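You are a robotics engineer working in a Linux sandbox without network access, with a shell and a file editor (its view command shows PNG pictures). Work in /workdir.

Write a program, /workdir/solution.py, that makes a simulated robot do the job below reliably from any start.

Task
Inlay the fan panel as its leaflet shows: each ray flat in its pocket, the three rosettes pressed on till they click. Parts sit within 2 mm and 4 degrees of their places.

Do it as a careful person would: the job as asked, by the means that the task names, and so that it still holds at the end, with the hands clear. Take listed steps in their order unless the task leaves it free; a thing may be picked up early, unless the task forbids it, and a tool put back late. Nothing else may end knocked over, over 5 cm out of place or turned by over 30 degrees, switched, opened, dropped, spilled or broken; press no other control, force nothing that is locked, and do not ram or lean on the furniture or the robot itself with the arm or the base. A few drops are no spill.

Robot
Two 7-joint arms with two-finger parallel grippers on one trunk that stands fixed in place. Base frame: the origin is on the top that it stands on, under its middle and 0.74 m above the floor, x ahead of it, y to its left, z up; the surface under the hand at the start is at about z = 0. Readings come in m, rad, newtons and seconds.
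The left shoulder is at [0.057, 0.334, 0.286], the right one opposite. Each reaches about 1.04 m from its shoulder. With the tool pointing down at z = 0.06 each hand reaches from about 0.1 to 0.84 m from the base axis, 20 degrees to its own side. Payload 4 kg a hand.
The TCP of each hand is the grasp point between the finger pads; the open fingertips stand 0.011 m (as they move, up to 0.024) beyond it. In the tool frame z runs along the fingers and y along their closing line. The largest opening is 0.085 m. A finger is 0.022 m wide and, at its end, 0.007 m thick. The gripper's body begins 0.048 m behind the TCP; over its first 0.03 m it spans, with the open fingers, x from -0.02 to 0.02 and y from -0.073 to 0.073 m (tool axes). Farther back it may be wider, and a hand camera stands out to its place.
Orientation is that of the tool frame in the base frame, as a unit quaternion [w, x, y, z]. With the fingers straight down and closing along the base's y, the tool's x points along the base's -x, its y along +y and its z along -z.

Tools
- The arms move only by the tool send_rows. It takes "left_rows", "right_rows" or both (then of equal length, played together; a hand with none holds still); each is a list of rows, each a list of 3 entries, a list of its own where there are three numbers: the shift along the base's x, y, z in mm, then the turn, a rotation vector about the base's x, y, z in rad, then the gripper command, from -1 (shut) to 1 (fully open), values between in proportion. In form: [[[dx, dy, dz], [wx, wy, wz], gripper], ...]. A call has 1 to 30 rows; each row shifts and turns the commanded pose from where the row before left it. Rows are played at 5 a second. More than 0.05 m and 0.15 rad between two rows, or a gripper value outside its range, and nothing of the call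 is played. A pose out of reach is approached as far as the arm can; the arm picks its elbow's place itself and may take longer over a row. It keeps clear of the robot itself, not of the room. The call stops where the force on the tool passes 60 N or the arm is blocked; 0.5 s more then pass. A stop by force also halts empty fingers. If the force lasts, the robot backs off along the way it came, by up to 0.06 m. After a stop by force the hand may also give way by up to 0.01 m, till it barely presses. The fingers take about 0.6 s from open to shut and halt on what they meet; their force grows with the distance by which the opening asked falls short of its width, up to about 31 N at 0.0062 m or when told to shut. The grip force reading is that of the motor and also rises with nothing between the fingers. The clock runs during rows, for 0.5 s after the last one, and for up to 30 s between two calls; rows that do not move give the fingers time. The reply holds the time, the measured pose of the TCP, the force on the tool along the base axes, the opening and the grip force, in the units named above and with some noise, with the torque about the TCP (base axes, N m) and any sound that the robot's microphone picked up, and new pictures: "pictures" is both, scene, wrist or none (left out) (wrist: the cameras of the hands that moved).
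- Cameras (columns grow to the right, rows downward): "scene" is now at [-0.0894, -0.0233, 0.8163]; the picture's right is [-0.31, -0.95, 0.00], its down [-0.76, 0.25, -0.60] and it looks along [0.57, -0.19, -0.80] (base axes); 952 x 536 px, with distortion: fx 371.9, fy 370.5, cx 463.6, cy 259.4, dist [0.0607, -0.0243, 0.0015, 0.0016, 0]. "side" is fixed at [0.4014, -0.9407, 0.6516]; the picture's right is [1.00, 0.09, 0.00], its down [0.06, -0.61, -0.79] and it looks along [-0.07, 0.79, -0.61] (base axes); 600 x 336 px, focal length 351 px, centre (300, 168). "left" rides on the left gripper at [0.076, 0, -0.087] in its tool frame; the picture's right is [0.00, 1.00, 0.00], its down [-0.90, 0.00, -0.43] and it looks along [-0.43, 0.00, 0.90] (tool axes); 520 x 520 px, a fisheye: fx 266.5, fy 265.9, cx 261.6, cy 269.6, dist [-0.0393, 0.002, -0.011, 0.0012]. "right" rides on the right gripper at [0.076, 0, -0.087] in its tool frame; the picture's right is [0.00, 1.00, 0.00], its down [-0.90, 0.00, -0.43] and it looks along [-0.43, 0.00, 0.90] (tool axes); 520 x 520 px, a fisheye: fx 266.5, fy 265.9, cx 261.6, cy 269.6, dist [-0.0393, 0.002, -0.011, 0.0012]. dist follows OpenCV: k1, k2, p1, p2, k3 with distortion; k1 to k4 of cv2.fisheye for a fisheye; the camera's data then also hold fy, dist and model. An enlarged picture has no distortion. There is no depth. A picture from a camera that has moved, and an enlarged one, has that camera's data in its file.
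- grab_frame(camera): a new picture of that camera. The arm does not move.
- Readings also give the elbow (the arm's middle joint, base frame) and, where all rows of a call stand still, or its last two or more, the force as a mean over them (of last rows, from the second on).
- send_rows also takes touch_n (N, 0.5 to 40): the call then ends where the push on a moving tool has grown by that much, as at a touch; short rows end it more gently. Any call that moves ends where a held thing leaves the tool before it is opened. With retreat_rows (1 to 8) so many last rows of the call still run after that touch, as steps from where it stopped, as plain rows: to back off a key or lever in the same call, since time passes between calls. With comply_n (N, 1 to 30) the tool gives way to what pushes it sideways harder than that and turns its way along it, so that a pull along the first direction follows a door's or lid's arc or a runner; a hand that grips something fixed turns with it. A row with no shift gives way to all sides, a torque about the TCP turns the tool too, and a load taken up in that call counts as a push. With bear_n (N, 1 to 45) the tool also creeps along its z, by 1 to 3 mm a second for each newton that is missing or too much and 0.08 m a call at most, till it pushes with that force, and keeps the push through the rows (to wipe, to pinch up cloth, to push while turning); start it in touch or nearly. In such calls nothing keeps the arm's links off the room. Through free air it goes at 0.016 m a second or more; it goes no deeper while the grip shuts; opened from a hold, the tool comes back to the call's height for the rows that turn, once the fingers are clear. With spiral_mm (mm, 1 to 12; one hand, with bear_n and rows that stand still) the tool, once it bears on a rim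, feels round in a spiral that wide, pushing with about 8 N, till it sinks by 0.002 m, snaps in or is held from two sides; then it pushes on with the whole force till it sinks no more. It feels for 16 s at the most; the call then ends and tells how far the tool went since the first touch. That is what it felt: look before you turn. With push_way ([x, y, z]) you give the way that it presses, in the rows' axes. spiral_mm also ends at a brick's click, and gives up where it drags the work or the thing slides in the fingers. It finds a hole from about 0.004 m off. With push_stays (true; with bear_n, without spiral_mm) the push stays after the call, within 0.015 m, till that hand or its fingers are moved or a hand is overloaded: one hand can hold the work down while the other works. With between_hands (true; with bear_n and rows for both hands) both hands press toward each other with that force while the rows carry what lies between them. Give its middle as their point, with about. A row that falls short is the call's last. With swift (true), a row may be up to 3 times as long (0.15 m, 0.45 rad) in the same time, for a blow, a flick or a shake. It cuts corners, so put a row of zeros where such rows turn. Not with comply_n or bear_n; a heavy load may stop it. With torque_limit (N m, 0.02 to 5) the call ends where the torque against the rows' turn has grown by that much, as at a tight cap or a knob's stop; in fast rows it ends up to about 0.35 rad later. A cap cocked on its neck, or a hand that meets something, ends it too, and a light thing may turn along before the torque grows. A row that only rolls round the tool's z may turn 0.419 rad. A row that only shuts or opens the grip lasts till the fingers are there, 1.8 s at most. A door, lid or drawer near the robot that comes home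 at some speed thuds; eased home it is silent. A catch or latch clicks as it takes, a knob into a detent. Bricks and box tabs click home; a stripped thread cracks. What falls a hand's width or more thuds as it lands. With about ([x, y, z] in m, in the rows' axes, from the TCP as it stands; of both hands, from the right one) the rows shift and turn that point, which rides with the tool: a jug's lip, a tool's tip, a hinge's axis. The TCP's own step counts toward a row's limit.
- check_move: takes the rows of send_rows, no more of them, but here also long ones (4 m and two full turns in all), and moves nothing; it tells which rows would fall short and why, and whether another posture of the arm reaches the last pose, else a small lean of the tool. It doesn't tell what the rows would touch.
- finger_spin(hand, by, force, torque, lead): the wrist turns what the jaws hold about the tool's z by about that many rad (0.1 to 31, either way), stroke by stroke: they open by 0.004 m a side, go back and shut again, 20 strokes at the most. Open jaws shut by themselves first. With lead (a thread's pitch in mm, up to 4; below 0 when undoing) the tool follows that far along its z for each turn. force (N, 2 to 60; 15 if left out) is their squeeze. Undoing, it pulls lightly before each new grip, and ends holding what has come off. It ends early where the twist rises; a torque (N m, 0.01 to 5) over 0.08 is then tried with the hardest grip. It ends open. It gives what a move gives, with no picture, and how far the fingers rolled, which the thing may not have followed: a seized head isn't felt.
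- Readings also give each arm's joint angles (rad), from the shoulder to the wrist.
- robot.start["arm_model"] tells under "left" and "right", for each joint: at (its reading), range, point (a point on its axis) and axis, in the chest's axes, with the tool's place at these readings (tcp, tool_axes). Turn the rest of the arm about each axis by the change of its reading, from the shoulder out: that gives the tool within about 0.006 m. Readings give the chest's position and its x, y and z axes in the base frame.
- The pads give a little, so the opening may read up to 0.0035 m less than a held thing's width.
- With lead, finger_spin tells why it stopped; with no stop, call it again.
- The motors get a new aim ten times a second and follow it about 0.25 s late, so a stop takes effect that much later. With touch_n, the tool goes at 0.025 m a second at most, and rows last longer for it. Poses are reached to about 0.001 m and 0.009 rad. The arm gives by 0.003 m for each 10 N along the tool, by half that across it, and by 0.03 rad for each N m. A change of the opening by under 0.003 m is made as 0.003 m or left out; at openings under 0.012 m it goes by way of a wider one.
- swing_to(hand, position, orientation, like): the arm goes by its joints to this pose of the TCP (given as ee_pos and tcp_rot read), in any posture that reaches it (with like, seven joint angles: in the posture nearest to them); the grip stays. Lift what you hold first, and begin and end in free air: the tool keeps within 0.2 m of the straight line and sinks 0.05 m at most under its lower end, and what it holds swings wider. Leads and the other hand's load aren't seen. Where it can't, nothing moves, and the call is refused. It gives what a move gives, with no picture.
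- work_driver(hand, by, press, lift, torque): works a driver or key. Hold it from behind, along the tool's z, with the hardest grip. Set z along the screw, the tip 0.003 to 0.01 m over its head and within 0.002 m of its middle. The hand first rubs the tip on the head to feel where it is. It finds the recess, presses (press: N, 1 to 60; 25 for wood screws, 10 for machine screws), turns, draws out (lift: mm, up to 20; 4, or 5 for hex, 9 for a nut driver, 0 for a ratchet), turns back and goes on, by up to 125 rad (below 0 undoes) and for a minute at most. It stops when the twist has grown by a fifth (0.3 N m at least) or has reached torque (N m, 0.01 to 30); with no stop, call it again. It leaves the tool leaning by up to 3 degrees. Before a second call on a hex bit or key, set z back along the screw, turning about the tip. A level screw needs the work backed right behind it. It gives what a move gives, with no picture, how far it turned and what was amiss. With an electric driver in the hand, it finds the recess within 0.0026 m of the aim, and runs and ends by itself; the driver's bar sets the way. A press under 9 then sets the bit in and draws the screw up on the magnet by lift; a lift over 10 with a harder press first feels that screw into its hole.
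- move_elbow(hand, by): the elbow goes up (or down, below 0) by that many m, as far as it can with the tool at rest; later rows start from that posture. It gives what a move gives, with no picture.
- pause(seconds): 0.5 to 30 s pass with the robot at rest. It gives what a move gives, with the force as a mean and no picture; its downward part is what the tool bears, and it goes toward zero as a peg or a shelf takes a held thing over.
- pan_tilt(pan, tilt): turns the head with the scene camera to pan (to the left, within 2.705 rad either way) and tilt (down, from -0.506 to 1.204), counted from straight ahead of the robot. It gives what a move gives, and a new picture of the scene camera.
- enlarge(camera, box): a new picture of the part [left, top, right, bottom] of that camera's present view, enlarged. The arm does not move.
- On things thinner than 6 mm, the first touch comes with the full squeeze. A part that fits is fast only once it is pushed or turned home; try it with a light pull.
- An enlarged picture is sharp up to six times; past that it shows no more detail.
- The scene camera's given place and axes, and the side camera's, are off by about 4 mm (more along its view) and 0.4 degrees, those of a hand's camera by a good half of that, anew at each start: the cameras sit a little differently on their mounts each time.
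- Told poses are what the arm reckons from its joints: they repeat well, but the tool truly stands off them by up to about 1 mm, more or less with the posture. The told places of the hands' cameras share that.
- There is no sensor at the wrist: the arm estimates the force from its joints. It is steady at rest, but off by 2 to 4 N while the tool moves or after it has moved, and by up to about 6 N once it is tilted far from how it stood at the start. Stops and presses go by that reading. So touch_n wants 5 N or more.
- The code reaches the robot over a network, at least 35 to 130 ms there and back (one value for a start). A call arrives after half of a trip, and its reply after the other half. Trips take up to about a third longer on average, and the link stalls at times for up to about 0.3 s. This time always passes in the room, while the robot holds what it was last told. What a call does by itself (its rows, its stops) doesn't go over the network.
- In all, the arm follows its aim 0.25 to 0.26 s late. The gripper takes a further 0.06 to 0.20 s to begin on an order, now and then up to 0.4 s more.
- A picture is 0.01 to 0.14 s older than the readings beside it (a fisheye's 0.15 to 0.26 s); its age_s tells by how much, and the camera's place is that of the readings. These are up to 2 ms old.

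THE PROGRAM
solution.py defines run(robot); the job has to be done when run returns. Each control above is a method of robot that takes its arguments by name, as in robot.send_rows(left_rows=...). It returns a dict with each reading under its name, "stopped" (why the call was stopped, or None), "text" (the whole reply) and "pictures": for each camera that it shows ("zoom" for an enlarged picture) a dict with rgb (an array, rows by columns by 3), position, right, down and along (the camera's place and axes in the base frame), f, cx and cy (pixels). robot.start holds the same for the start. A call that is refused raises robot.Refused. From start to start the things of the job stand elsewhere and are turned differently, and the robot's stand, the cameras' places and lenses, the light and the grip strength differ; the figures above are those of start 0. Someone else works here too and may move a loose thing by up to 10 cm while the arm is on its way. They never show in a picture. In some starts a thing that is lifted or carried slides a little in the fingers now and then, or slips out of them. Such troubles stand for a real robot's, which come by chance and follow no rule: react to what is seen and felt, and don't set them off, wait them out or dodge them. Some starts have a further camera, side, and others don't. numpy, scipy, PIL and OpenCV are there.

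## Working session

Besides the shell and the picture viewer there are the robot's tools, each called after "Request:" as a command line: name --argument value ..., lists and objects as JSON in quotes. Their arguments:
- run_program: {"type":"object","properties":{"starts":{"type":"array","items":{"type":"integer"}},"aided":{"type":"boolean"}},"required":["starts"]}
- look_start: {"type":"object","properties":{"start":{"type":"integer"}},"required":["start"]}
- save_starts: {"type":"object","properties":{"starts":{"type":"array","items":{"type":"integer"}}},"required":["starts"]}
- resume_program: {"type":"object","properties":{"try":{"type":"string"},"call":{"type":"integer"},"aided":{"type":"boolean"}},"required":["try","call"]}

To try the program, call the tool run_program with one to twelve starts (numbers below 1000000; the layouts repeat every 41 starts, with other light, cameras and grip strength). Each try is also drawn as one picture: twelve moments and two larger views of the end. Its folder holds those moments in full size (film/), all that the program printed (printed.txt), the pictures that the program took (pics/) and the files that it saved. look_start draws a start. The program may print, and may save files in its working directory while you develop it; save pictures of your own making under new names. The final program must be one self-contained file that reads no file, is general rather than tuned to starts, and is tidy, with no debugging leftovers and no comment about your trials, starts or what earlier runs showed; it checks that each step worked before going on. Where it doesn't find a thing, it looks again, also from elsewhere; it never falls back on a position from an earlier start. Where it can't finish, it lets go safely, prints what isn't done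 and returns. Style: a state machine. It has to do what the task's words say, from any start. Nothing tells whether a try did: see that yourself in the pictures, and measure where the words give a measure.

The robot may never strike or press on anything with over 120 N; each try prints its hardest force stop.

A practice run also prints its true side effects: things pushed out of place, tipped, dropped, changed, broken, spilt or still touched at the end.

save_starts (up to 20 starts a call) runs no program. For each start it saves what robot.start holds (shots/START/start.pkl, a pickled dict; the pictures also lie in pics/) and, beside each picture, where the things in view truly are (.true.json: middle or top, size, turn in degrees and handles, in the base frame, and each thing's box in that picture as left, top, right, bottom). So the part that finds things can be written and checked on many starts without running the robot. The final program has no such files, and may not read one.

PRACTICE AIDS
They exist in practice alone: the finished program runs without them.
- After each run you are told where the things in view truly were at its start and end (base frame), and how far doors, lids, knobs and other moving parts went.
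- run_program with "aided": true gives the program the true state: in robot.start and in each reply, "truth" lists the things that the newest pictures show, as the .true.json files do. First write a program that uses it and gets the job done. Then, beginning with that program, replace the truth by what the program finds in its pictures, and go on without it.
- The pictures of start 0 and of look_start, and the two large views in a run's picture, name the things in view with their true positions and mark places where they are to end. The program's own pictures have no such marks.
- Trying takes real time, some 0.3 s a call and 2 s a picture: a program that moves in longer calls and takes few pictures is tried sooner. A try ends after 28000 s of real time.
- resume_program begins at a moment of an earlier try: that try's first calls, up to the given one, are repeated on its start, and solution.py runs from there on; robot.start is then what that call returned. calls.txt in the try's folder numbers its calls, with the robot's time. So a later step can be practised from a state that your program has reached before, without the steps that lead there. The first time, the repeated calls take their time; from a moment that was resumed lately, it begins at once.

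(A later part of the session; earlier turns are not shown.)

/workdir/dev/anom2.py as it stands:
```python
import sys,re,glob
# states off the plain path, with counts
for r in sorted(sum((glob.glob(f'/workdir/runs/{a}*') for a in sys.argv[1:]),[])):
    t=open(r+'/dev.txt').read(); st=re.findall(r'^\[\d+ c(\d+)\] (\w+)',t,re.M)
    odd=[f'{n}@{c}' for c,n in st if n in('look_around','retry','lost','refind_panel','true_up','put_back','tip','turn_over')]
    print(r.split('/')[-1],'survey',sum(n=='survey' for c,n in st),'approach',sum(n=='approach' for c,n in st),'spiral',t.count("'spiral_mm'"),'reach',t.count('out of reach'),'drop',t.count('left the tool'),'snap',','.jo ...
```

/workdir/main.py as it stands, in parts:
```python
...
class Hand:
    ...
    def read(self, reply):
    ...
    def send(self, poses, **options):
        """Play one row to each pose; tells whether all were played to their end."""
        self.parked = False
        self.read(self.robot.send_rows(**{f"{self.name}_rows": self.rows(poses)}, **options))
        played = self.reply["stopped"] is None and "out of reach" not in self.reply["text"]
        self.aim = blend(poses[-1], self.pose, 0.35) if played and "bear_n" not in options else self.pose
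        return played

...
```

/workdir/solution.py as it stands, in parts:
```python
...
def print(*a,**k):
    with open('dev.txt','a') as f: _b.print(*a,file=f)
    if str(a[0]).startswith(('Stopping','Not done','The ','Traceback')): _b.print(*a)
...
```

Request:
run_program --starts '[146,147,148,149,150,151,152,153,154,155,156,157]' --aided true

```text
start 146: the program ran to its end; ended at 575 s after 360 calls; force stops 0; side effects: none; picture: runs/052_start146/film.png
truly, at the start (base frame, m): fan panel middle [0.292, 0.003, 0.021], turned 5.0 degrees; walnut ray middle [0.355, 0.24, 0.021], turned -90.0 degrees; lime ray middle [0.225, -0.313, 0.021], turned 66.0 degrees; cherry ray middle [0.235, 0.24, 0.021], turned -90.0 degrees; lime ray middle [0.415, 0.24, 0.021], turned 90.0 degrees; walnut ray middle [0.429, -0.359, 0.021], turned 80.0 degrees; lime ray middle [0.521, -0.381, 0.017], turned -92.0 degrees; cherry ray middle [0.315, -0.333, 0.021], turned -90.0 degrees; lime ray middle [0.295, 0.24, 0.021], turned 90.0 degrees; walnut ray middle [0.475, 0.24, 0.021], turned -90.0 degrees; large rosette middle [0.364, -0.494, 0.02], turned 101.0 degrees; small rosette middle [0.401, 0.347, 0.02], turned -98.0 degrees; small rosette middle [0.331, 0.352, 0.02], turned -102.0 degrees; fan panel leaflet middle [0.627, -0.058, 0.133], turned -91.0 degrees; ray board middle [0.355, 0.285, 0.005], turned -90.0 degrees; rosette board middle [0.355, -0.385, 0.005], turned -90.0 degrees
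truly, at the end (base frame, m): fan panel middle [0.292, 0.003, 0.021], turned 5.0 degrees; walnut ray middle [0.394, -0.033, 0.032], turned 15.0 degrees; lime ray middle [0.379, -0.002, 0.032], turned 34.0 degrees; cherry ray middle [0.355, 0.023, 0.032], turned 55.0 degrees; lime ray middle [0.256, 0.032, 0.032], turned 115.0 degrees; walnut ray middle [0.289, 0.041, 0.032], turned 95.0 degrees; lime ray middle [0.207, -0.015, 0.032], turned 155.0 degrees; cherry ray middle [0.227, 0.013, 0.032], turned 135.0 degrees; lime ray middle [0.323, 0.038, 0.032], turned 75.0 degrees; walnut ray middle [0.198, -0.049, 0.032], turned 175.0 degrees; large rosette middle [0.297, -0.058, 0.043], turned 95.0 degrees; small rosette middle [0.457, -0.072, 0.039], turned -130.0 degrees; small rosette middle [0.142, -0.098, 0.039], turned -85.0 degrees; orange t-shirt middle [0.291, 0.527, 0.043], its own corners (two of the hem, then the upper outer ends) [[0.3, 0.433, 0.004], [0.274, 0.537, 0.002], [0.419, 0.447, 0.011], [0.225, 0.462, 0.001]], the middle of its top edge [0.324, 0.637, 0.004], 12% lying open; duster middle [0.557, 0.492, 0.018], its own corners [[0.616, 0.549, 0.003], [0.659, 0.472, 0.007], [0.42, 0.44, 0.001], [0.587, 0.565, 0.009]], 31% lying open; rosette board middle [0.355, -0.385, 0.005], turned -90.0 degrees
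The fan panel is inlaid.

start 147: the program ran to its end; ended at 534 s after 337 calls; force stops 0; side effects: none; picture: runs/052_start147/film.png
truly, at the start (base frame, m): fan panel middle [0.264, -0.063, 0.021], turned -176.0 degrees; walnut ray middle [0.355, 0.19, 0.021], turned -90.0 degrees; lime ray middle [0.213, -0.362, 0.021], turned 36.0 degrees; cherry ray middle [0.235, 0.19, 0.021], turned -90.0 degrees; lime ray middle [0.415, 0.19, 0.021], turned 90.0 degrees; walnut ray middle [0.385, -0.383, 0.021], turned 90.0 degrees; lime ray middle [0.53, -0.444, 0.018], turned -158.0 degrees; cherry ray middle [0.315, -0.383, 0.021], turned -90.0 degrees; lime ray middle [0.295, 0.19, 0.021], turned 90.0 degrees; walnut ray middle [0.526, 0.215, 0.019], turned 169.0 degrees; large rosette middle [0.225, -0.56, 0.02], turned 15.0 degrees; small rosette middle [0.255, 0.31, 0.02], turned -90.0 degrees; small rosette middle [0.429, 0.315, 0.02], turned 105.0 degrees; ray board middle [0.355, 0.235, 0.005], turned -90.0 degrees; fan panel leaflet middle [0.62, -0.1, 0.133], turned -90.0 degrees; orange t-shirt middle [0.291, 0.477, 0.043], its own corners (two of the hem, then the upper outer ends) [[0.3, 0.383, 0.004], [0.274, 0.487, 0.002], [0.419, 0.397, 0.011], [0.225, 0.412, 0.001]], the middle of its top edge [0.324, 0.587, 0.004], 12% lying open
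truly, at the end (base frame, m): fan panel middle [0.264, -0.063, 0.021], turned -177.0 degrees; walnut ray middle [0.266, -0.102, 0.032], turned -86.0 degrees; lime ray middle [0.349, -0.047, 0.032], turned -26.0 degrees; cherry ray middle [0.329, -0.074, 0.032], turned -46.0 degrees; lime ray middle [0.177, -0.057, 0.032], turned -147.0 degrees; walnut ray middle [0.163, -0.025, 0.032], turned -167.0 degrees; lime ray middle [0.3, -0.094, 0.032], turned -67.0 degrees; cherry ray middle [0.201, -0.082, 0.032], turned -127.0 degrees; lime ray middle [0.232, -0.097, 0.032], turned -107.0 degrees; walnut ray middle [0.359, -0.014, 0.032], turned -7.0 degrees; large rosette middle [0.26, -0.002, 0.043], turned 3.0 degrees; small rosette middle [0.101, 0.016, 0.039], turned -87.0 degrees; small rosette middle [0.416, 0.034, 0.039], turned 93.0 degrees; orange t-shirt middle [0.291, 0.477, 0.043], its own corners (two of the hem, then the upper outer ends) [[0.3, 0.383, 0.004], [0.274, 0.487, 0.002], [0.419, 0.397, 0.011], [0.225, 0.412, 0.001]], the middle of its top edge [0.324, 0.587, 0.004], 12% lying open; rosette board middle [0.355, -0.435, 0.005], turned -90.0 degrees; duster middle [0.557, 0.442, 0.018], its own corners [[0.616, 0.499, 0.003], [0.659, 0.422, 0.007], [0.42, 0.39, 0.001], [0.587, 0.515, 0.009]], 31% lying open
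The fan panel is inlaid.

start 148: the program ran to its end; ended at 567 s after 360 calls; force stops 0; side effects: none; picture: runs/052_start148/film.png
truly, at the start (base frame, m): fan panel middle [0.328, -0.041, 0.021], turned -88.0 degrees; walnut ray middle [0.355, 0.24, 0.021], turned -90.0 degrees; lime ray middle [0.245, -0.333, 0.021], turned 90.0 degrees; cherry ray middle [0.235, 0.24, 0.021], turned -90.0 degrees; lime ray middle [0.415, 0.24, 0.021], turned 90.0 degrees; walnut ray middle [0.393, -0.318, 0.021], turned 111.0 degrees; lime ray middle [0.497, -0.413, 0.021], turned 70.0 degrees; cherry ray middle [0.315, -0.333, 0.021], turned -90.0 degrees; lime ray middle [0.295, 0.24, 0.021], turned 90.0 degrees; walnut ray middle [0.475, 0.24, 0.021], turned -90.0 degrees; large rosette middle [0.344, -0.487, 0.02], turned -158.0 degrees; small rosette middle [0.433, 0.344, 0.02], turned -31.0 degrees; small rosette middle [0.247, 0.353, 0.02], turned 80.0 degrees; fan panel leaflet middle [0.63, -0.089, 0.133], turned -90.0 degrees; ray board middle [0.355, 0.285, 0.005], turned -90.0 degrees; duster middle [0.557, 0.492, 0.018], its own corners [[0.616, 0.549, 0.003], [0.659, 0.472, 0.007], [0.42, 0.44, 0.001], [0.588, 0.565, 0.009]], 31% lying open
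truly, at the end (base frame, m): fan panel middle [0.328, -0.041, 0.021], turned -87.0 degrees; walnut ray middle [0.366, -0.04, 0.032], turned 3.0 degrees; lime ray middle [0.362, -0.074, 0.032], turned -18.0 degrees; cherry ray middle [0.34, 0.024, 0.032], turned 43.0 degrees; lime ray middle [0.313, 0.045, 0.032], turned 63.0 degrees; walnut ray middle [0.288, -0.141, 0.032], turned -78.0 degrees; lime ray middle [0.32, -0.127, 0.032], turned -57.0 degrees; cherry ray middle [0.346, -0.104, 0.032], turned -38.0 degrees; lime ray middle [0.359, -0.005, 0.032], turned 23.0 degrees; walnut ray middle [0.28, 0.055, 0.032], turned 82.0 degrees; large rosette middle [0.267, -0.044, 0.043], turned -177.0 degrees; small rosette middle [0.233, 0.113, 0.039], turned -43.0 degrees; small rosette middle [0.247, -0.203, 0.039], turned 138.0 degrees; orange t-shirt middle [0.291, 0.527, 0.043], its own corners (two of the hem, then the upper outer ends) [[0.3, 0.433, 0.004], [0.274, 0.537, 0.002], [0.419, 0.447, 0.011], [0.225, 0.462, 0.001]], the middle of its top edge [0.324, 0.637, 0.004], 12% lying open; duster middle [0.557, 0.492, 0.018], its own corners [[0.616, 0.549, 0.003], [0.659, 0.472, 0.007], [0.42, 0.44, 0.001], [0.588, 0.565, 0.009]], 31% lying open; rosette board middle [0.355, -0.385, 0.005], turned -90.0 degrees
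The fan panel is inlaid.

start 149: the program ran to its end; ended at 568 s after 374 calls; force stops 0; side effects: none; picture: runs/052_start149/film.png
truly, at the start (base frame, m): fan panel middle [0.29, -0.007, 0.021], turned -159.0 degrees; walnut ray middle [0.355, 0.29, 0.021], turned -90.0 degrees; lime ray middle [0.245, -0.283, 0.021], turned 90.0 degrees; cherry ray middle [0.235, 0.29, 0.021], turned -90.0 degrees; lime ray middle [0.415, 0.29, 0.021], turned 90.0 degrees; walnut ray middle [0.441, -0.303, 0.021], turned 81.0 degrees; lime ray middle [0.523, -0.34, 0.016], turned 99.0 degrees; cherry ray middle [0.315, -0.283, 0.021], turned -90.0 degrees; lime ray middle [0.295, 0.29, 0.021], turned 90.0 degrees; walnut ray middle [0.516, 0.317, 0.021], turned -171.0 degrees; large rosette middle [0.195, -0.455, 0.019], turned 142.0 degrees; small rosette middle [0.421, 0.418, 0.02], turned -37.0 degrees; small rosette middle [0.251, 0.406, 0.02], turned 131.0 degrees; fan panel leaflet middle [0.62, 0.0, 0.133], turned -90.0 degrees; duster middle [0.557, 0.542, 0.018], its own corners [[0.616, 0.599, 0.003], [0.659, 0.522, 0.007], [0.42, 0.49, 0.001], [0.588, 0.615, 0.009]], 31% lying open; ray board middle [0.355, 0.335, 0.005], turned -90.0 degrees
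truly, at the end (base frame, m): fan panel middle [0.29, -0.007, 0.021], turned -159.0 degrees; walnut ray middle [0.182, 0.0, 0.032], turned -150.0 degrees; lime ray middle [0.333, -0.025, 0.032], turned -50.0 degrees; cherry ray middle [0.355, 0.002, 0.032], turned -30.0 degrees; lime ray middle [0.205, -0.026, 0.032], turned -130.0 degrees; walnut ray middle [0.303, -0.042, 0.032], turned -69.0 degrees; lime ray middle [0.269, -0.049, 0.032], turned -89.0 degrees; cherry ray middle [0.235, -0.043, 0.032], turned -110.0 degrees; lime ray middle [0.367, 0.034, 0.032], turned -9.0 degrees; walnut ray middle [0.367, 0.069, 0.032], turned 11.0 degrees; large rosette middle [0.268, 0.051, 0.043], turned 141.0 degrees; small rosette middle [0.407, 0.131, 0.039], turned -25.0 degrees; small rosette middle [0.111, 0.021, 0.039], turned 155.0 degrees; orange t-shirt middle [0.291, 0.577, 0.043], its own corners (two of the hem, then the upper outer ends) [[0.3, 0.483, 0.004], [0.274, 0.587, 0.002], [0.419, 0.497, 0.011], [0.225, 0.512, 0.001]], the middle of its top edge [0.324, 0.687, 0.004], 12% lying open; duster middle [0.557, 0.542, 0.018], its own corners [[0.616, 0.599, 0.003], [0.659, 0.522, 0.007], [0.42, 0.49, 0.001], [0.588, 0.615, 0.009]], 31% lying open; rosette board middle [0.355, -0.335, 0.005], turned -90.0 degrees
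The fan panel is inlaid.

start 150: the program ran to its end; ended at 539 s after 354 calls; force stops 0; side effects: none; picture: runs/052_start150/film.png
truly, at the start (base frame, m): fan panel middle [0.323, 0.051, 0.021], turned -90.0 degrees; walnut ray middle [0.355, 0.34, 0.021], turned -90.0 degrees; lime ray middle [0.241, -0.241, 0.021], turned 87.0 degrees; cherry ray middle [0.235, 0.34, 0.021], turned -90.0 degrees; lime ray middle [0.415, 0.34, 0.021], turned 90.0 degrees; walnut ray middle [0.381, -0.248, 0.021], turned 87.0 degrees; lime ray middle [0.512, -0.27, 0.021], turned -153.0 degrees; cherry ray middle [0.311, -0.244, 0.021], turned -93.0 degrees; lime ray middle [0.295, 0.34, 0.021], turned 90.0 degrees; walnut ray middle [0.475, 0.34, 0.021], turned -90.0 degrees; large rosette middle [0.27, -0.362, 0.02], turned -93.0 degrees; small rosette middle [0.303, 0.452, 0.02], turned -35.0 degrees; small rosette middle [0.415, 0.449, 0.02], turned 128.0 degrees; ray board middle [0.355, 0.385, 0.005], turned -90.0 degrees; orange t-shirt middle [0.291, 0.627, 0.043], its own corners (two of the hem, then the upper outer ends) [[0.3, 0.533, 0.004], [0.274, 0.637, 0.002], [0.419, 0.547, 0.011], [0.225, 0.562, 0.001]], the middle of its top edge [0.324, 0.737, 0.004], 12% lying open; duster middle [0.557, 0.592, 0.018], its own corners [[0.616, 0.649, 0.003], [0.659, 0.572, 0.007], [0.42, 0.54, 0.001], [0.588, 0.665, 0.009]], 31% lying open
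truly, at the end (base frame, m): fan panel middle [0.323, 0.051, 0.021], turned -90.0 degrees; walnut ray middle [0.361, 0.051, 0.032], turned 0.0 degrees; lime ray middle [0.355, 0.016, 0.032], turned -20.0 degrees; cherry ray middle [0.338, -0.013, 0.032], turned -40.0 degrees; lime ray middle [0.312, 0.137, 0.032], turned 60.0 degrees; walnut ray middle [0.278, -0.048, 0.032], turned -80.0 degrees; lime ray middle [0.311, -0.035, 0.032], turned -60.0 degrees; cherry ray middle [0.338, 0.115, 0.032], turned 40.0 degrees; lime ray middle [0.356, 0.085, 0.032], turned 20.0 degrees; walnut ray middle [0.28, 0.149, 0.032], turned 80.0 degrees; large rosette middle [0.262, 0.051, 0.043], turned 180.0 degrees; small rosette middle [0.235, 0.209, 0.039], turned -45.0 degrees; small rosette middle [0.234, -0.107, 0.039], turned 135.0 degrees; orange t-shirt middle [0.291, 0.627, 0.043], its own corners (two of the hem, then the upper outer ends) [[0.3, 0.533, 0.004], [0.274, 0.637, 0.002], [0.419, 0.547, 0.011], [0.225, 0.562, 0.001]], the middle of its top edge [0.324, 0.737, 0.004], 12% lying open; duster middle [0.557, 0.592, 0.018], its own corners [[0.616, 0.649, 0.003], [0.659, 0.572, 0.007], [0.42, 0.54, 0.001], [0.588, 0.665, 0.009]], 31% lying open; ray board middle [0.355, 0.385, 0.005], turned -90.0 degrees
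The fan panel is inlaid.

start 151: the program ran to its end; ended at 557 s after 381 calls; force stops 0; side effects: none; picture: runs/052_start151/film.png
truly, at the start (base frame, m): fan panel middle [0.317, -0.049, 0.021], turned -94.0 degrees; walnut ray middle [0.355, 0.24, 0.021], turned -90.0 degrees; lime ray middle [0.245, -0.333, 0.021], turned 90.0 degrees; cherry ray middle [0.235, 0.24, 0.021], turned -90.0 degrees; lime ray middle [0.415, 0.24, 0.021], turned 90.0 degrees; walnut ray middle [0.412, -0.363, 0.021], turned 66.0 degrees; lime ray middle [0.538, -0.382, 0.017], turned -60.0 degrees; cherry ray middle [0.315, -0.333, 0.021], turned -90.0 degrees; lime ray middle [0.295, 0.24, 0.021], turned 90.0 degrees; walnut ray middle [0.521, 0.241, 0.017], turned 99.0 degrees; large rosette middle [0.259, -0.494, 0.02], turned 40.0 degrees; small rosette middle [0.328, 0.36, 0.02], turned 159.0 degrees; small rosette middle [0.426, 0.365, 0.02], turned 108.0 degrees; fan panel leaflet middle [0.631, -0.089, 0.133], turned -90.0 degrees; ray board middle [0.355, 0.285, 0.005], turned -90.0 degrees; orange t-shirt middle [0.291, 0.527, 0.043], its own corners (two of the hem, then the upper outer ends) [[0.3, 0.433, 0.004], [0.274, 0.537, 0.002], [0.419, 0.447, 0.011], [0.225, 0.462, 0.001]], the middle of its top edge [0.324, 0.637, 0.004], 12% lying open
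truly, at the end (base frame, m): fan panel middle [0.317, -0.049, 0.021], turned -94.0 degrees; walnut ray middle [0.355, -0.052, 0.032], turned -4.0 degrees; lime ray middle [0.347, -0.085, 0.032], turned -24.0 degrees; cherry ray middle [0.337, 0.014, 0.032], turned 35.0 degrees; lime ray middle [0.352, -0.018, 0.032], turned 15.0 degrees; walnut ray middle [0.265, -0.144, 0.032], turned -84.0 degrees; lime ray middle [0.299, -0.134, 0.032], turned -64.0 degrees; cherry ray middle [0.327, -0.114, 0.032], turned -45.0 degrees; lime ray middle [0.313, 0.038, 0.032], turned 55.0 degrees; walnut ray middle [0.281, 0.052, 0.032], turned 75.0 degrees; large rosette middle [0.256, -0.044, 0.043], turned 25.0 degrees; small rosette middle [0.241, 0.115, 0.039], turned 175.0 degrees; small rosette middle [0.217, -0.2, 0.039], turned 130.0 degrees; orange t-shirt middle [0.291, 0.527, 0.043], its own corners (two of the hem, then the upper outer ends) [[0.3, 0.433, 0.004], [0.274, 0.537, 0.002], [0.419, 0.447, 0.011], [0.225, 0.462, 0.001]], the middle of its top edge [0.324, 0.637, 0.004], 12% lying open; duster middle [0.557, 0.492, 0.018], its own corners [[0.616, 0.549, 0.003], [0.659, 0.472, 0.007], [0.42, 0.44, 0.001], [0.588, 0.565, 0.009]], 31% lying open; rosette board middle [0.355, -0.385, 0.005], turned -90.0 degrees
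The fan panel is inlaid.

start 152: the program ran to its end; ended at 563 s after 365 calls; force stops 0; side effects: none; picture: runs/052_start152/film.png
truly, at the start (base frame, m): fan panel middle [0.272, -0.024, 0.021], turned 15.0 degrees; walnut ray middle [0.355, 0.24, 0.021], turned -90.0 degrees; lime ray middle [0.245, -0.333, 0.021], turned 90.0 degrees; cherry ray middle [0.235, 0.24, 0.021], turned -90.0 degrees; lime ray middle [0.415, 0.24, 0.021], turned 90.0 degrees; walnut ray middle [0.385, -0.333, 0.021], turned 90.0 degrees; lime ray middle [0.518, -0.372, 0.021], turned -150.0 degrees; cherry ray middle [0.315, -0.333, 0.021], turned -90.0 degrees; lime ray middle [0.295, 0.24, 0.021], turned 90.0 degrees; walnut ray middle [0.514, 0.236, 0.02], turned 53.0 degrees; large rosette middle [0.242, -0.485, 0.02], turned 70.0 degrees; small rosette middle [0.255, 0.36, 0.02], turned -90.0 degrees; small rosette middle [0.408, 0.347, 0.02], turned 17.0 degrees; ray board middle [0.355, 0.285, 0.005], turned -90.0 degrees; fan panel leaflet middle [0.63, -0.07, 0.133], turned -91.0 degrees; duster middle [0.557, 0.492, 0.018], its own corners [[0.616, 0.549, 0.003], [0.659, 0.472, 0.007], [0.42, 0.44, 0.001], [0.588, 0.565, 0.009]], 31% lying open
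truly, at the end (base frame, m): fan panel middle [0.272, -0.024, 0.021], turned 15.0 degrees; walnut ray middle [0.188, -0.092, 0.032], turned -176.0 degrees; lime ray middle [0.359, -0.014, 0.032], turned 45.0 degrees; cherry ray middle [0.33, 0.007, 0.032], turned 64.0 degrees; lime ray middle [0.297, 0.016, 0.032], turned 85.0 degrees; walnut ray middle [0.262, 0.013, 0.032], turned 105.0 degrees; lime ray middle [0.191, -0.057, 0.032], turned 165.0 degrees; cherry ray middle [0.206, -0.026, 0.032], turned 144.0 degrees; lime ray middle [0.231, -0.002, 0.032], turned 125.0 degrees; walnut ray middle [0.378, -0.042, 0.032], turned 24.0 degrees; large rosette middle [0.287, -0.084, 0.043], turned 75.0 degrees; small rosette middle [0.447, -0.07, 0.039], turned -121.0 degrees; small rosette middle [0.141, -0.15, 0.039], turned 15.0 degrees; orange t-shirt middle [0.291, 0.527, 0.043], its own corners (two of the hem, then the upper outer ends) [[0.3, 0.433, 0.004], [0.274, 0.537, 0.002], [0.419, 0.447, 0.011], [0.225, 0.462, 0.001]], the middle of its top edge [0.324, 0.637, 0.004], 12% lying open; duster middle [0.557, 0.492, 0.018], its own corners [[0.616, 0.549, 0.003], [0.659, 0.472, 0.007], [0.42, 0.44, 0.001], [0.588, 0.565, 0.009]], 31% lying open; rosette board middle [0.355, -0.385, 0.005], turned -90.0 degrees
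The fan panel is inlaid.

start 153: the program ran to its end; ended at 557 s after 367 calls; force stops 0; side effects: none; picture: runs/052_start153/film.png
truly, at the start (base frame, m): fan panel middle [0.294, -0.115, 0.021], turned -178.0 degrees; walnut ray middle [0.355, 0.19, 0.021], turned -90.0 degrees; lime ray middle [0.245, -0.383, 0.021], turned 90.0 degrees; cherry ray middle [0.235, 0.19, 0.021], turned -90.0 degrees; lime ray middle [0.415, 0.19, 0.021], turned 90.0 degrees; walnut ray middle [0.385, -0.383, 0.021], turned 90.0 degrees; lime ray middle [0.513, -0.411, 0.02], turned -58.0 degrees; cherry ray middle [0.315, -0.383, 0.021], turned -90.0 degrees; lime ray middle [0.295, 0.19, 0.021], turned 90.0 degrees; walnut ray middle [0.475, 0.19, 0.021], turned -90.0 degrees; large rosette middle [0.325, -0.522, 0.02], turned -18.0 degrees; small rosette middle [0.332, 0.294, 0.02], turned -119.0 degrees; small rosette middle [0.412, 0.317, 0.02], turned 170.0 degrees; fan panel leaflet middle [0.626, -0.108, 0.133], turned -88.0 degrees; ray board middle [0.355, 0.235, 0.005], turned -90.0 degrees; duster middle [0.557, 0.442, 0.018], its own corners [[0.616, 0.499, 0.003], [0.659, 0.422, 0.007], [0.42, 0.39, 0.001], [0.588, 0.515, 0.009]], 31% lying open
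truly, at the end (base frame, m): fan panel middle [0.294, -0.116, 0.021], turned -178.0 degrees; walnut ray middle [0.39, -0.068, 0.032], turned -8.0 degrees; lime ray middle [0.207, -0.108, 0.032], turned -148.0 degrees; cherry ray middle [0.358, -0.128, 0.032], turned -47.0 degrees; lime ray middle [0.262, -0.149, 0.032], turned -107.0 degrees; walnut ray middle [0.194, -0.076, 0.032], turned -168.0 degrees; lime ray middle [0.33, -0.146, 0.032], turned -68.0 degrees; cherry ray middle [0.23, -0.133, 0.032], turned -128.0 degrees; lime ray middle [0.38, -0.101, 0.032], turned -27.0 degrees; walnut ray middle [0.295, -0.154, 0.032], turned -87.0 degrees; large rosette middle [0.291, -0.054, 0.043], turned -28.0 degrees; small rosette middle [0.448, -0.021, 0.039], turned -133.0 degrees; small rosette middle [0.132, -0.034, 0.039], turned 137.0 degrees; orange t-shirt middle [0.291, 0.477, 0.043], its own corners (two of the hem, then the upper outer ends) [[0.3, 0.383, 0.004], [0.274, 0.487, 0.002], [0.419, 0.397, 0.011], [0.225, 0.412, 0.001]], the middle of its top edge [0.324, 0.587, 0.004], 12% lying open; rosette board middle [0.355, -0.435, 0.005], turned -90.0 degrees; duster middle [0.557, 0.442, 0.018], its own corners [[0.616, 0.499, 0.003], [0.659, 0.422, 0.007], [0.42, 0.39, 0.001], [0.588, 0.515, 0.009]], 31% lying open
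The fan panel is inlaid.

start 154: the program ran to its end; ended at 579 s after 382 calls; force stops 0; side effects: none; picture: runs/052_start154/film.png
truly, at the start (base frame, m): fan panel middle [0.348, -0.092, 0.021], turned -93.0 degrees; walnut ray middle [0.355, 0.19, 0.021], turned -90.0 degrees; lime ray middle [0.245, -0.383, 0.021], turned 90.0 degrees; cherry ray middle [0.235, 0.19, 0.021], turned -90.0 degrees; lime ray middle [0.415, 0.19, 0.021], turned 90.0 degrees; walnut ray middle [0.385, -0.383, 0.021], turned 90.0 degrees; lime ray middle [0.505, -0.456, 0.021], turned 104.0 degrees; cherry ray middle [0.315, -0.383, 0.021], turned -90.0 degrees; lime ray middle [0.295, 0.19, 0.021], turned 90.0 degrees; walnut ray middle [0.519, 0.192, 0.021], turned 171.0 degrees; large rosette middle [0.291, -0.527, 0.02], turned -123.0 degrees; small rosette middle [0.255, 0.31, 0.02], turned -90.0 degrees; small rosette middle [0.433, 0.32, 0.02], turned 4.0 degrees; ray board middle [0.355, 0.235, 0.005], turned -90.0 degrees; fan panel leaflet middle [0.625, -0.08, 0.133], turned -91.0 degrees; duster middle [0.557, 0.442, 0.018], its own corners [[0.616, 0.499, 0.003], [0.659, 0.422, 0.007], [0.42, 0.39, 0.001], [0.587, 0.515, 0.009]], 31% lying open
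truly, at the end (base frame, m): fan panel middle [0.348, -0.092, 0.021], turned -93.0 degrees; walnut ray middle [0.298, -0.187, 0.032], turned -83.0 degrees; lime ray middle [0.382, -0.06, 0.032], turned 17.0 degrees; cherry ray middle [0.367, -0.029, 0.032], turned 36.0 degrees; lime ray middle [0.342, -0.005, 0.032], turned 57.0 degrees; walnut ray middle [0.386, -0.094, 0.032], turned -3.0 degrees; lime ray middle [0.331, -0.177, 0.032], turned -63.0 degrees; cherry ray middle [0.359, -0.156, 0.032], turned -44.0 degrees; lime ray middle [0.379, -0.128, 0.032], turned -23.0 degrees; walnut ray middle [0.31, 0.009, 0.032], turned 76.0 degrees; large rosette middle [0.287, -0.088, 0.043], turned -123.0 degrees; small rosette middle [0.25, -0.244, 0.039], turned -48.0 degrees; small rosette middle [0.269, 0.071, 0.039], turned -4.0 degrees; orange t-shirt middle [0.291, 0.477, 0.043], its own corners (two of the hem, then the upper outer ends) [[0.3, 0.383, 0.004], [0.274, 0.487, 0.002], [0.419, 0.397, 0.011], [0.225, 0.412, 0.001]], the middle of its top edge [0.324, 0.587, 0.004], 12% lying open; rosette board middle [0.355, -0.435, 0.005], turned -90.0 degrees; duster middle [0.557, 0.442, 0.018], its own corners [[0.616, 0.499, 0.003], [0.659, 0.422, 0.007], [0.42, 0.39, 0.001], [0.587, 0.515, 0.009]], 31% lying open
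The fan panel is inlaid.

start 155: the program ran to its end; ended at 552 s after 350 calls; force stops 0; side effects: none; picture: runs/052_start155/film.png
truly, at the start (base frame, m): fan panel middle [0.299, -0.098, 0.021], turned -86.0 degrees; walnut ray middle [0.351, 0.191, 0.021], turned -88.0 degrees; lime ray middle [0.211, -0.367, 0.021], turned 53.0 degrees; cherry ray middle [0.231, 0.187, 0.021], turned -88.0 degrees; lime ray middle [0.411, 0.192, 0.021], turned 92.0 degrees; walnut ray middle [0.388, -0.451, 0.021], turned 85.0 degrees; lime ray middle [0.545, -0.4, 0.017], turned 14.0 degrees; cherry ray middle [0.315, -0.383, 0.021], turned -90.0 degrees; lime ray middle [0.291, 0.188, 0.021], turned 92.0 degrees; walnut ray middle [0.525, 0.245, 0.018], turned -166.0 degrees; large rosette middle [0.244, -0.564, 0.019], turned -100.0 degrees; small rosette middle [0.25, 0.294, 0.02], turned -59.0 degrees; small rosette middle [0.337, 0.31, 0.02], turned -88.0 degrees; ray board middle [0.35, 0.236, 0.005], turned -88.0 degrees; fan panel leaflet middle [0.634, -0.098, 0.133], turned -90.0 degrees; orange t-shirt middle [0.291, 0.477, 0.043], its own corners (two of the hem, then the upper outer ends) [[0.3, 0.383, 0.004], [0.274, 0.487, 0.002], [0.419, 0.397, 0.011], [0.225, 0.412, 0.001]], the middle of its top edge [0.324, 0.587, 0.004], 12% lying open
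truly, at the end (base frame, m): fan panel middle [0.3, -0.098, 0.021], turned -86.0 degrees; walnut ray middle [0.338, -0.096, 0.032], turned 4.0 degrees; lime ray middle [0.334, -0.13, 0.032], turned -16.0 degrees; cherry ray middle [0.311, -0.033, 0.032], turned 43.0 degrees; lime ray middle [0.33, -0.062, 0.032], turned 24.0 degrees; walnut ray middle [0.262, -0.198, 0.032], turned -76.0 degrees; lime ray middle [0.294, -0.185, 0.032], turned -56.0 degrees; cherry ray middle [0.319, -0.161, 0.032], turned -36.0 degrees; lime ray middle [0.283, -0.012, 0.032], turned 64.0 degrees; walnut ray middle [0.25, -0.002, 0.032], turned 83.0 degrees; large rosette middle [0.238, -0.102, 0.043], turned -86.0 degrees; small rosette middle [0.221, -0.261, 0.039], turned -41.0 degrees; small rosette middle [0.202, 0.054, 0.039], turned -86.0 degrees; orange t-shirt middle [0.291, 0.477, 0.043], its own corners (two of the hem, then the upper outer ends) [[0.3, 0.383, 0.004], [0.274, 0.487, 0.002], [0.419, 0.397, 0.011], [0.225, 0.412, 0.001]], the middle of its top edge [0.324, 0.587, 0.004], 12% lying open; rosette board middle [0.355, -0.435, 0.005], turned -90.0 degrees; duster middle [0.557, 0.442, 0.018], its own corners [[0.616, 0.499, 0.003], [0.659, 0.422, 0.007], [0.42, 0.39, 0.001], [0.587, 0.515, 0.009]], 31% lying open
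The fan panel is inlaid.

start 156: the program ran to its end; ended at 501 s after 352 calls; force stops 0; side effects: none; picture: runs/052_start156/film.png
truly, at the start (base frame, m): fan panel middle [0.371, -0.102, 0.021], turned -83.0 degrees; walnut ray middle [0.355, 0.19, 0.021], turned -90.0 degrees; lime ray middle [0.245, -0.383, 0.021], turned 90.0 degrees; cherry ray middle [0.235, 0.19, 0.021], turned -90.0 degrees; lime ray middle [0.415, 0.19, 0.021], turned 90.0 degrees; walnut ray middle [0.385, -0.383, 0.021], turned 90.0 degrees; lime ray middle [0.516, -0.433, 0.019], turned -85.0 degrees; cherry ray middle [0.315, -0.383, 0.021], turned -90.0 degrees; lime ray middle [0.295, 0.19, 0.021], turned 90.0 degrees; walnut ray middle [0.475, 0.19, 0.021], turned -90.0 degrees; large rosette middle [0.198, -0.522, 0.02], turned -65.0 degrees; small rosette middle [0.236, 0.304, 0.02], turned -80.0 degrees; small rosette middle [0.324, 0.316, 0.02], turned 113.0 degrees; fan panel leaflet middle [0.62, -0.1, 0.133], turned -90.0 degrees; ray board middle [0.355, 0.235, 0.005], turned -90.0 degrees; rosette board middle [0.355, -0.435, 0.005], turned -90.0 degrees
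truly, at the end (base frame, m): fan panel middle [0.371, -0.102, 0.021], turned -83.0 degrees; walnut ray middle [0.409, -0.098, 0.032], turned 7.0 degrees; lime ray middle [0.407, -0.132, 0.032], turned -13.0 degrees; cherry ray middle [0.379, -0.037, 0.032], turned 47.0 degrees; lime ray middle [0.4, -0.064, 0.032], turned 27.0 degrees; walnut ray middle [0.316, -0.01, 0.032], turned 87.0 degrees; lime ray middle [0.37, -0.189, 0.032], turned -53.0 degrees; cherry ray middle [0.394, -0.164, 0.032], turned -33.0 degrees; lime ray middle [0.35, -0.018, 0.032], turned 67.0 degrees; walnut ray middle [0.339, -0.205, 0.032], turned -73.0 degrees; large rosette middle [0.31, -0.109, 0.043], turned -53.0 degrees; small rosette middle [0.302, -0.269, 0.039], turned -173.0 degrees; small rosette middle [0.265, 0.044, 0.039], turned 97.0 degrees; orange t-shirt middle [0.291, 0.477, 0.043], its own corners (two of the hem, then the upper outer ends) [[0.3, 0.383, 0.004], [0.274, 0.487, 0.002], [0.419, 0.397, 0.011], [0.225, 0.412, 0.001]], the middle of its top edge [0.324, 0.587, 0.004], 12% lying open; rosette board middle [0.355, -0.435, 0.005], turned -90.0 degrees; duster middle [0.557, 0.442, 0.018], its own corners [[0.616, 0.499, 0.003], [0.659, 0.422, 0.007], [0.42, 0.39, 0.001], [0.588, 0.515, 0.009]], 31% lying open
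The fan panel is inlaid.

start 157: the program ran to its end; ended at 561 s after 348 calls; force stops 0; side effects: none; picture: runs/052_start157/film.png
truly, at the start (base frame, m): fan panel middle [0.271, -0.043, 0.021], turned -90.0 degrees; walnut ray middle [0.305, 0.24, 0.021], turned -90.0 degrees; lime ray middle [0.195, -0.333, 0.021], turned 90.0 degrees; cherry ray middle [0.185, 0.24, 0.021], turned -90.0 degrees; lime ray middle [0.365, 0.24, 0.021], turned 90.0 degrees; walnut ray middle [0.359, -0.46, 0.021], turned -155.0 degrees; lime ray middle [0.447, -0.356, 0.021], turned 15.0 degrees; cherry ray middle [0.294, -0.334, 0.021], turned -171.0 degrees; lime ray middle [0.245, 0.24, 0.021], turned 90.0 degrees; walnut ray middle [0.425, 0.24, 0.021], turned -90.0 degrees; large rosette middle [0.193, -0.503, 0.02], turned -14.0 degrees; small rosette middle [0.213, 0.342, 0.02], turned 169.0 degrees; small rosette middle [0.316, 0.356, 0.02], turned -152.0 degrees; fan panel leaflet middle [0.577, -0.035, 0.133], turned -91.0 degrees; ray board middle [0.305, 0.285, 0.005], turned -90.0 degrees; duster middle [0.507, 0.492, 0.018], its own corners [[0.566, 0.549, 0.003], [0.609, 0.472, 0.007], [0.37, 0.44, 0.001], [0.538, 0.565, 0.009]], 31% lying open
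truly, at the end (base frame, m): fan panel middle [0.271, -0.043, 0.021], turned -90.0 degrees; walnut ray middle [0.227, 0.054, 0.032], turned 80.0 degrees; lime ray middle [0.304, -0.077, 0.032], turned -20.0 degrees; cherry ray middle [0.287, -0.107, 0.032], turned -40.0 degrees; lime ray middle [0.304, -0.009, 0.032], turned 20.0 degrees; walnut ray middle [0.228, -0.142, 0.032], turned -80.0 degrees; lime ray middle [0.26, -0.13, 0.032], turned -60.0 degrees; cherry ray middle [0.286, 0.021, 0.032], turned 41.0 degrees; lime ray middle [0.259, 0.043, 0.032], turned 61.0 degrees; walnut ray middle [0.31, -0.043, 0.032], turned 0.0 degrees; large rosette middle [0.21, -0.044, 0.043], turned 0.0 degrees; small rosette middle [0.184, -0.202, 0.039], turned -180.0 degrees; small rosette middle [0.182, 0.114, 0.039], turned -135.0 degrees; orange t-shirt middle [0.241, 0.527, 0.043], its own corners (two of the hem, then the upper outer ends) [[0.25, 0.433, 0.004], [0.224, 0.537, 0.002], [0.369, 0.447, 0.011], [0.175, 0.462, 0.001]], the middle of its top edge [0.274, 0.637, 0.004], 12% lying open; duster middle [0.507, 0.492, 0.018], its own corners [[0.566, 0.549, 0.003], [0.609, 0.472, 0.007], [0.37, 0.44, 0.001], [0.538, 0.565, 0.009]], 31% lying open; rosette board middle [0.305, -0.385, 0.005], turned -90.0 degrees
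The fan panel is inlaid.
```

```bash
cd /workdir && python3 dev/anom2.py 052
```

```text
052_start146 survey 1 approach 13 spiral 0 reach 0 drop 0 snap 26,22,26 look_around@113
052_start147 survey 1 approach 12 spiral 0 reach 0 drop 0 snap 26,22,18
052_start148 survey 1 approach 13 spiral 1 reach 0 drop 1 snap 26,22,18 lost@92 look_around@92
052_start149 survey 1 approach 14 spiral 0 reach 0 drop 2 snap 22,22,14 lost@172 look_around@172 lost@235 look_around@235
052_start150 survey 1 approach 12 spiral 1 reach 0 drop 0 snap 26,22,18
052_start151 survey 1 approach 13 spiral 2 reach 0 drop 1 snap 26,22,22 lost@181 look_around@181 true_up@366
052_start152 survey 1 approach 12 spiral 1 reach 0 drop 0 snap 22,22,18 retry@341
052_start153 survey 1 approach 14 spiral 0 reach 0 drop 1 snap 26,22,22 lost@135 look_around@135 look_around@192 true_up@296
052_start154 survey 1 approach 14 spiral 0 reach 0 drop 1 snap 26,18,22 look_around@86 lost@308 look_around@308 retry@349 true_up@369
052_start155 survey 1 approach 12 spiral 0 reach 0 drop 0 snap 26,22,18 retry@146
052_start156 survey 1 approach 12 spiral 0 reach 0 drop 0 snap 26,22,18
052_start157 survey 1 approach 12 spiral 0 reach 0 drop 0 snap 26,22,22
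```

```bash
cd /workdir && grep -h "left the tool" runs/052_*/dev.txt | head -2 | cut -c1-260; python3 - <<'EOF'
s=open('main.py').read()
old='''        played = self.reply["stopped"] is None and "out of reach" not in self.reply["text"]
'''
new='''        if "left the tool" in str(self.reply["stopped"]):
            print(f"A part has slipped out of the {self.name} hand.")
        played = self.reply["stopped"] is None and "out of reach" not in self.reply["text"]
'''
assert old in s
open('main.py','w').write(s.replace(old,new))
EOF
cp main.py solution.py && cp main.py dev/main_v10.py && python3 -c "import solution" && awk 'length>120' solution.py | wc -l && md5sum solution.py
```

```text
    send l {} -> stopped in row 4 (left hand): the held thing left the tool; the commanded pose is now the measured one [357.  211.9 100.3] F [ 0.3  3.1 -1.2] {}
    send l {} -> stopped in row 4 (left hand): the held thing left the tool; the commanded pose is now the measured one [412.  279.3 100.3] F [ 0.1  0.8 -0.3] {}
0
743674785f6345fe9c3aaa7a8ccedfee  solution.py
```

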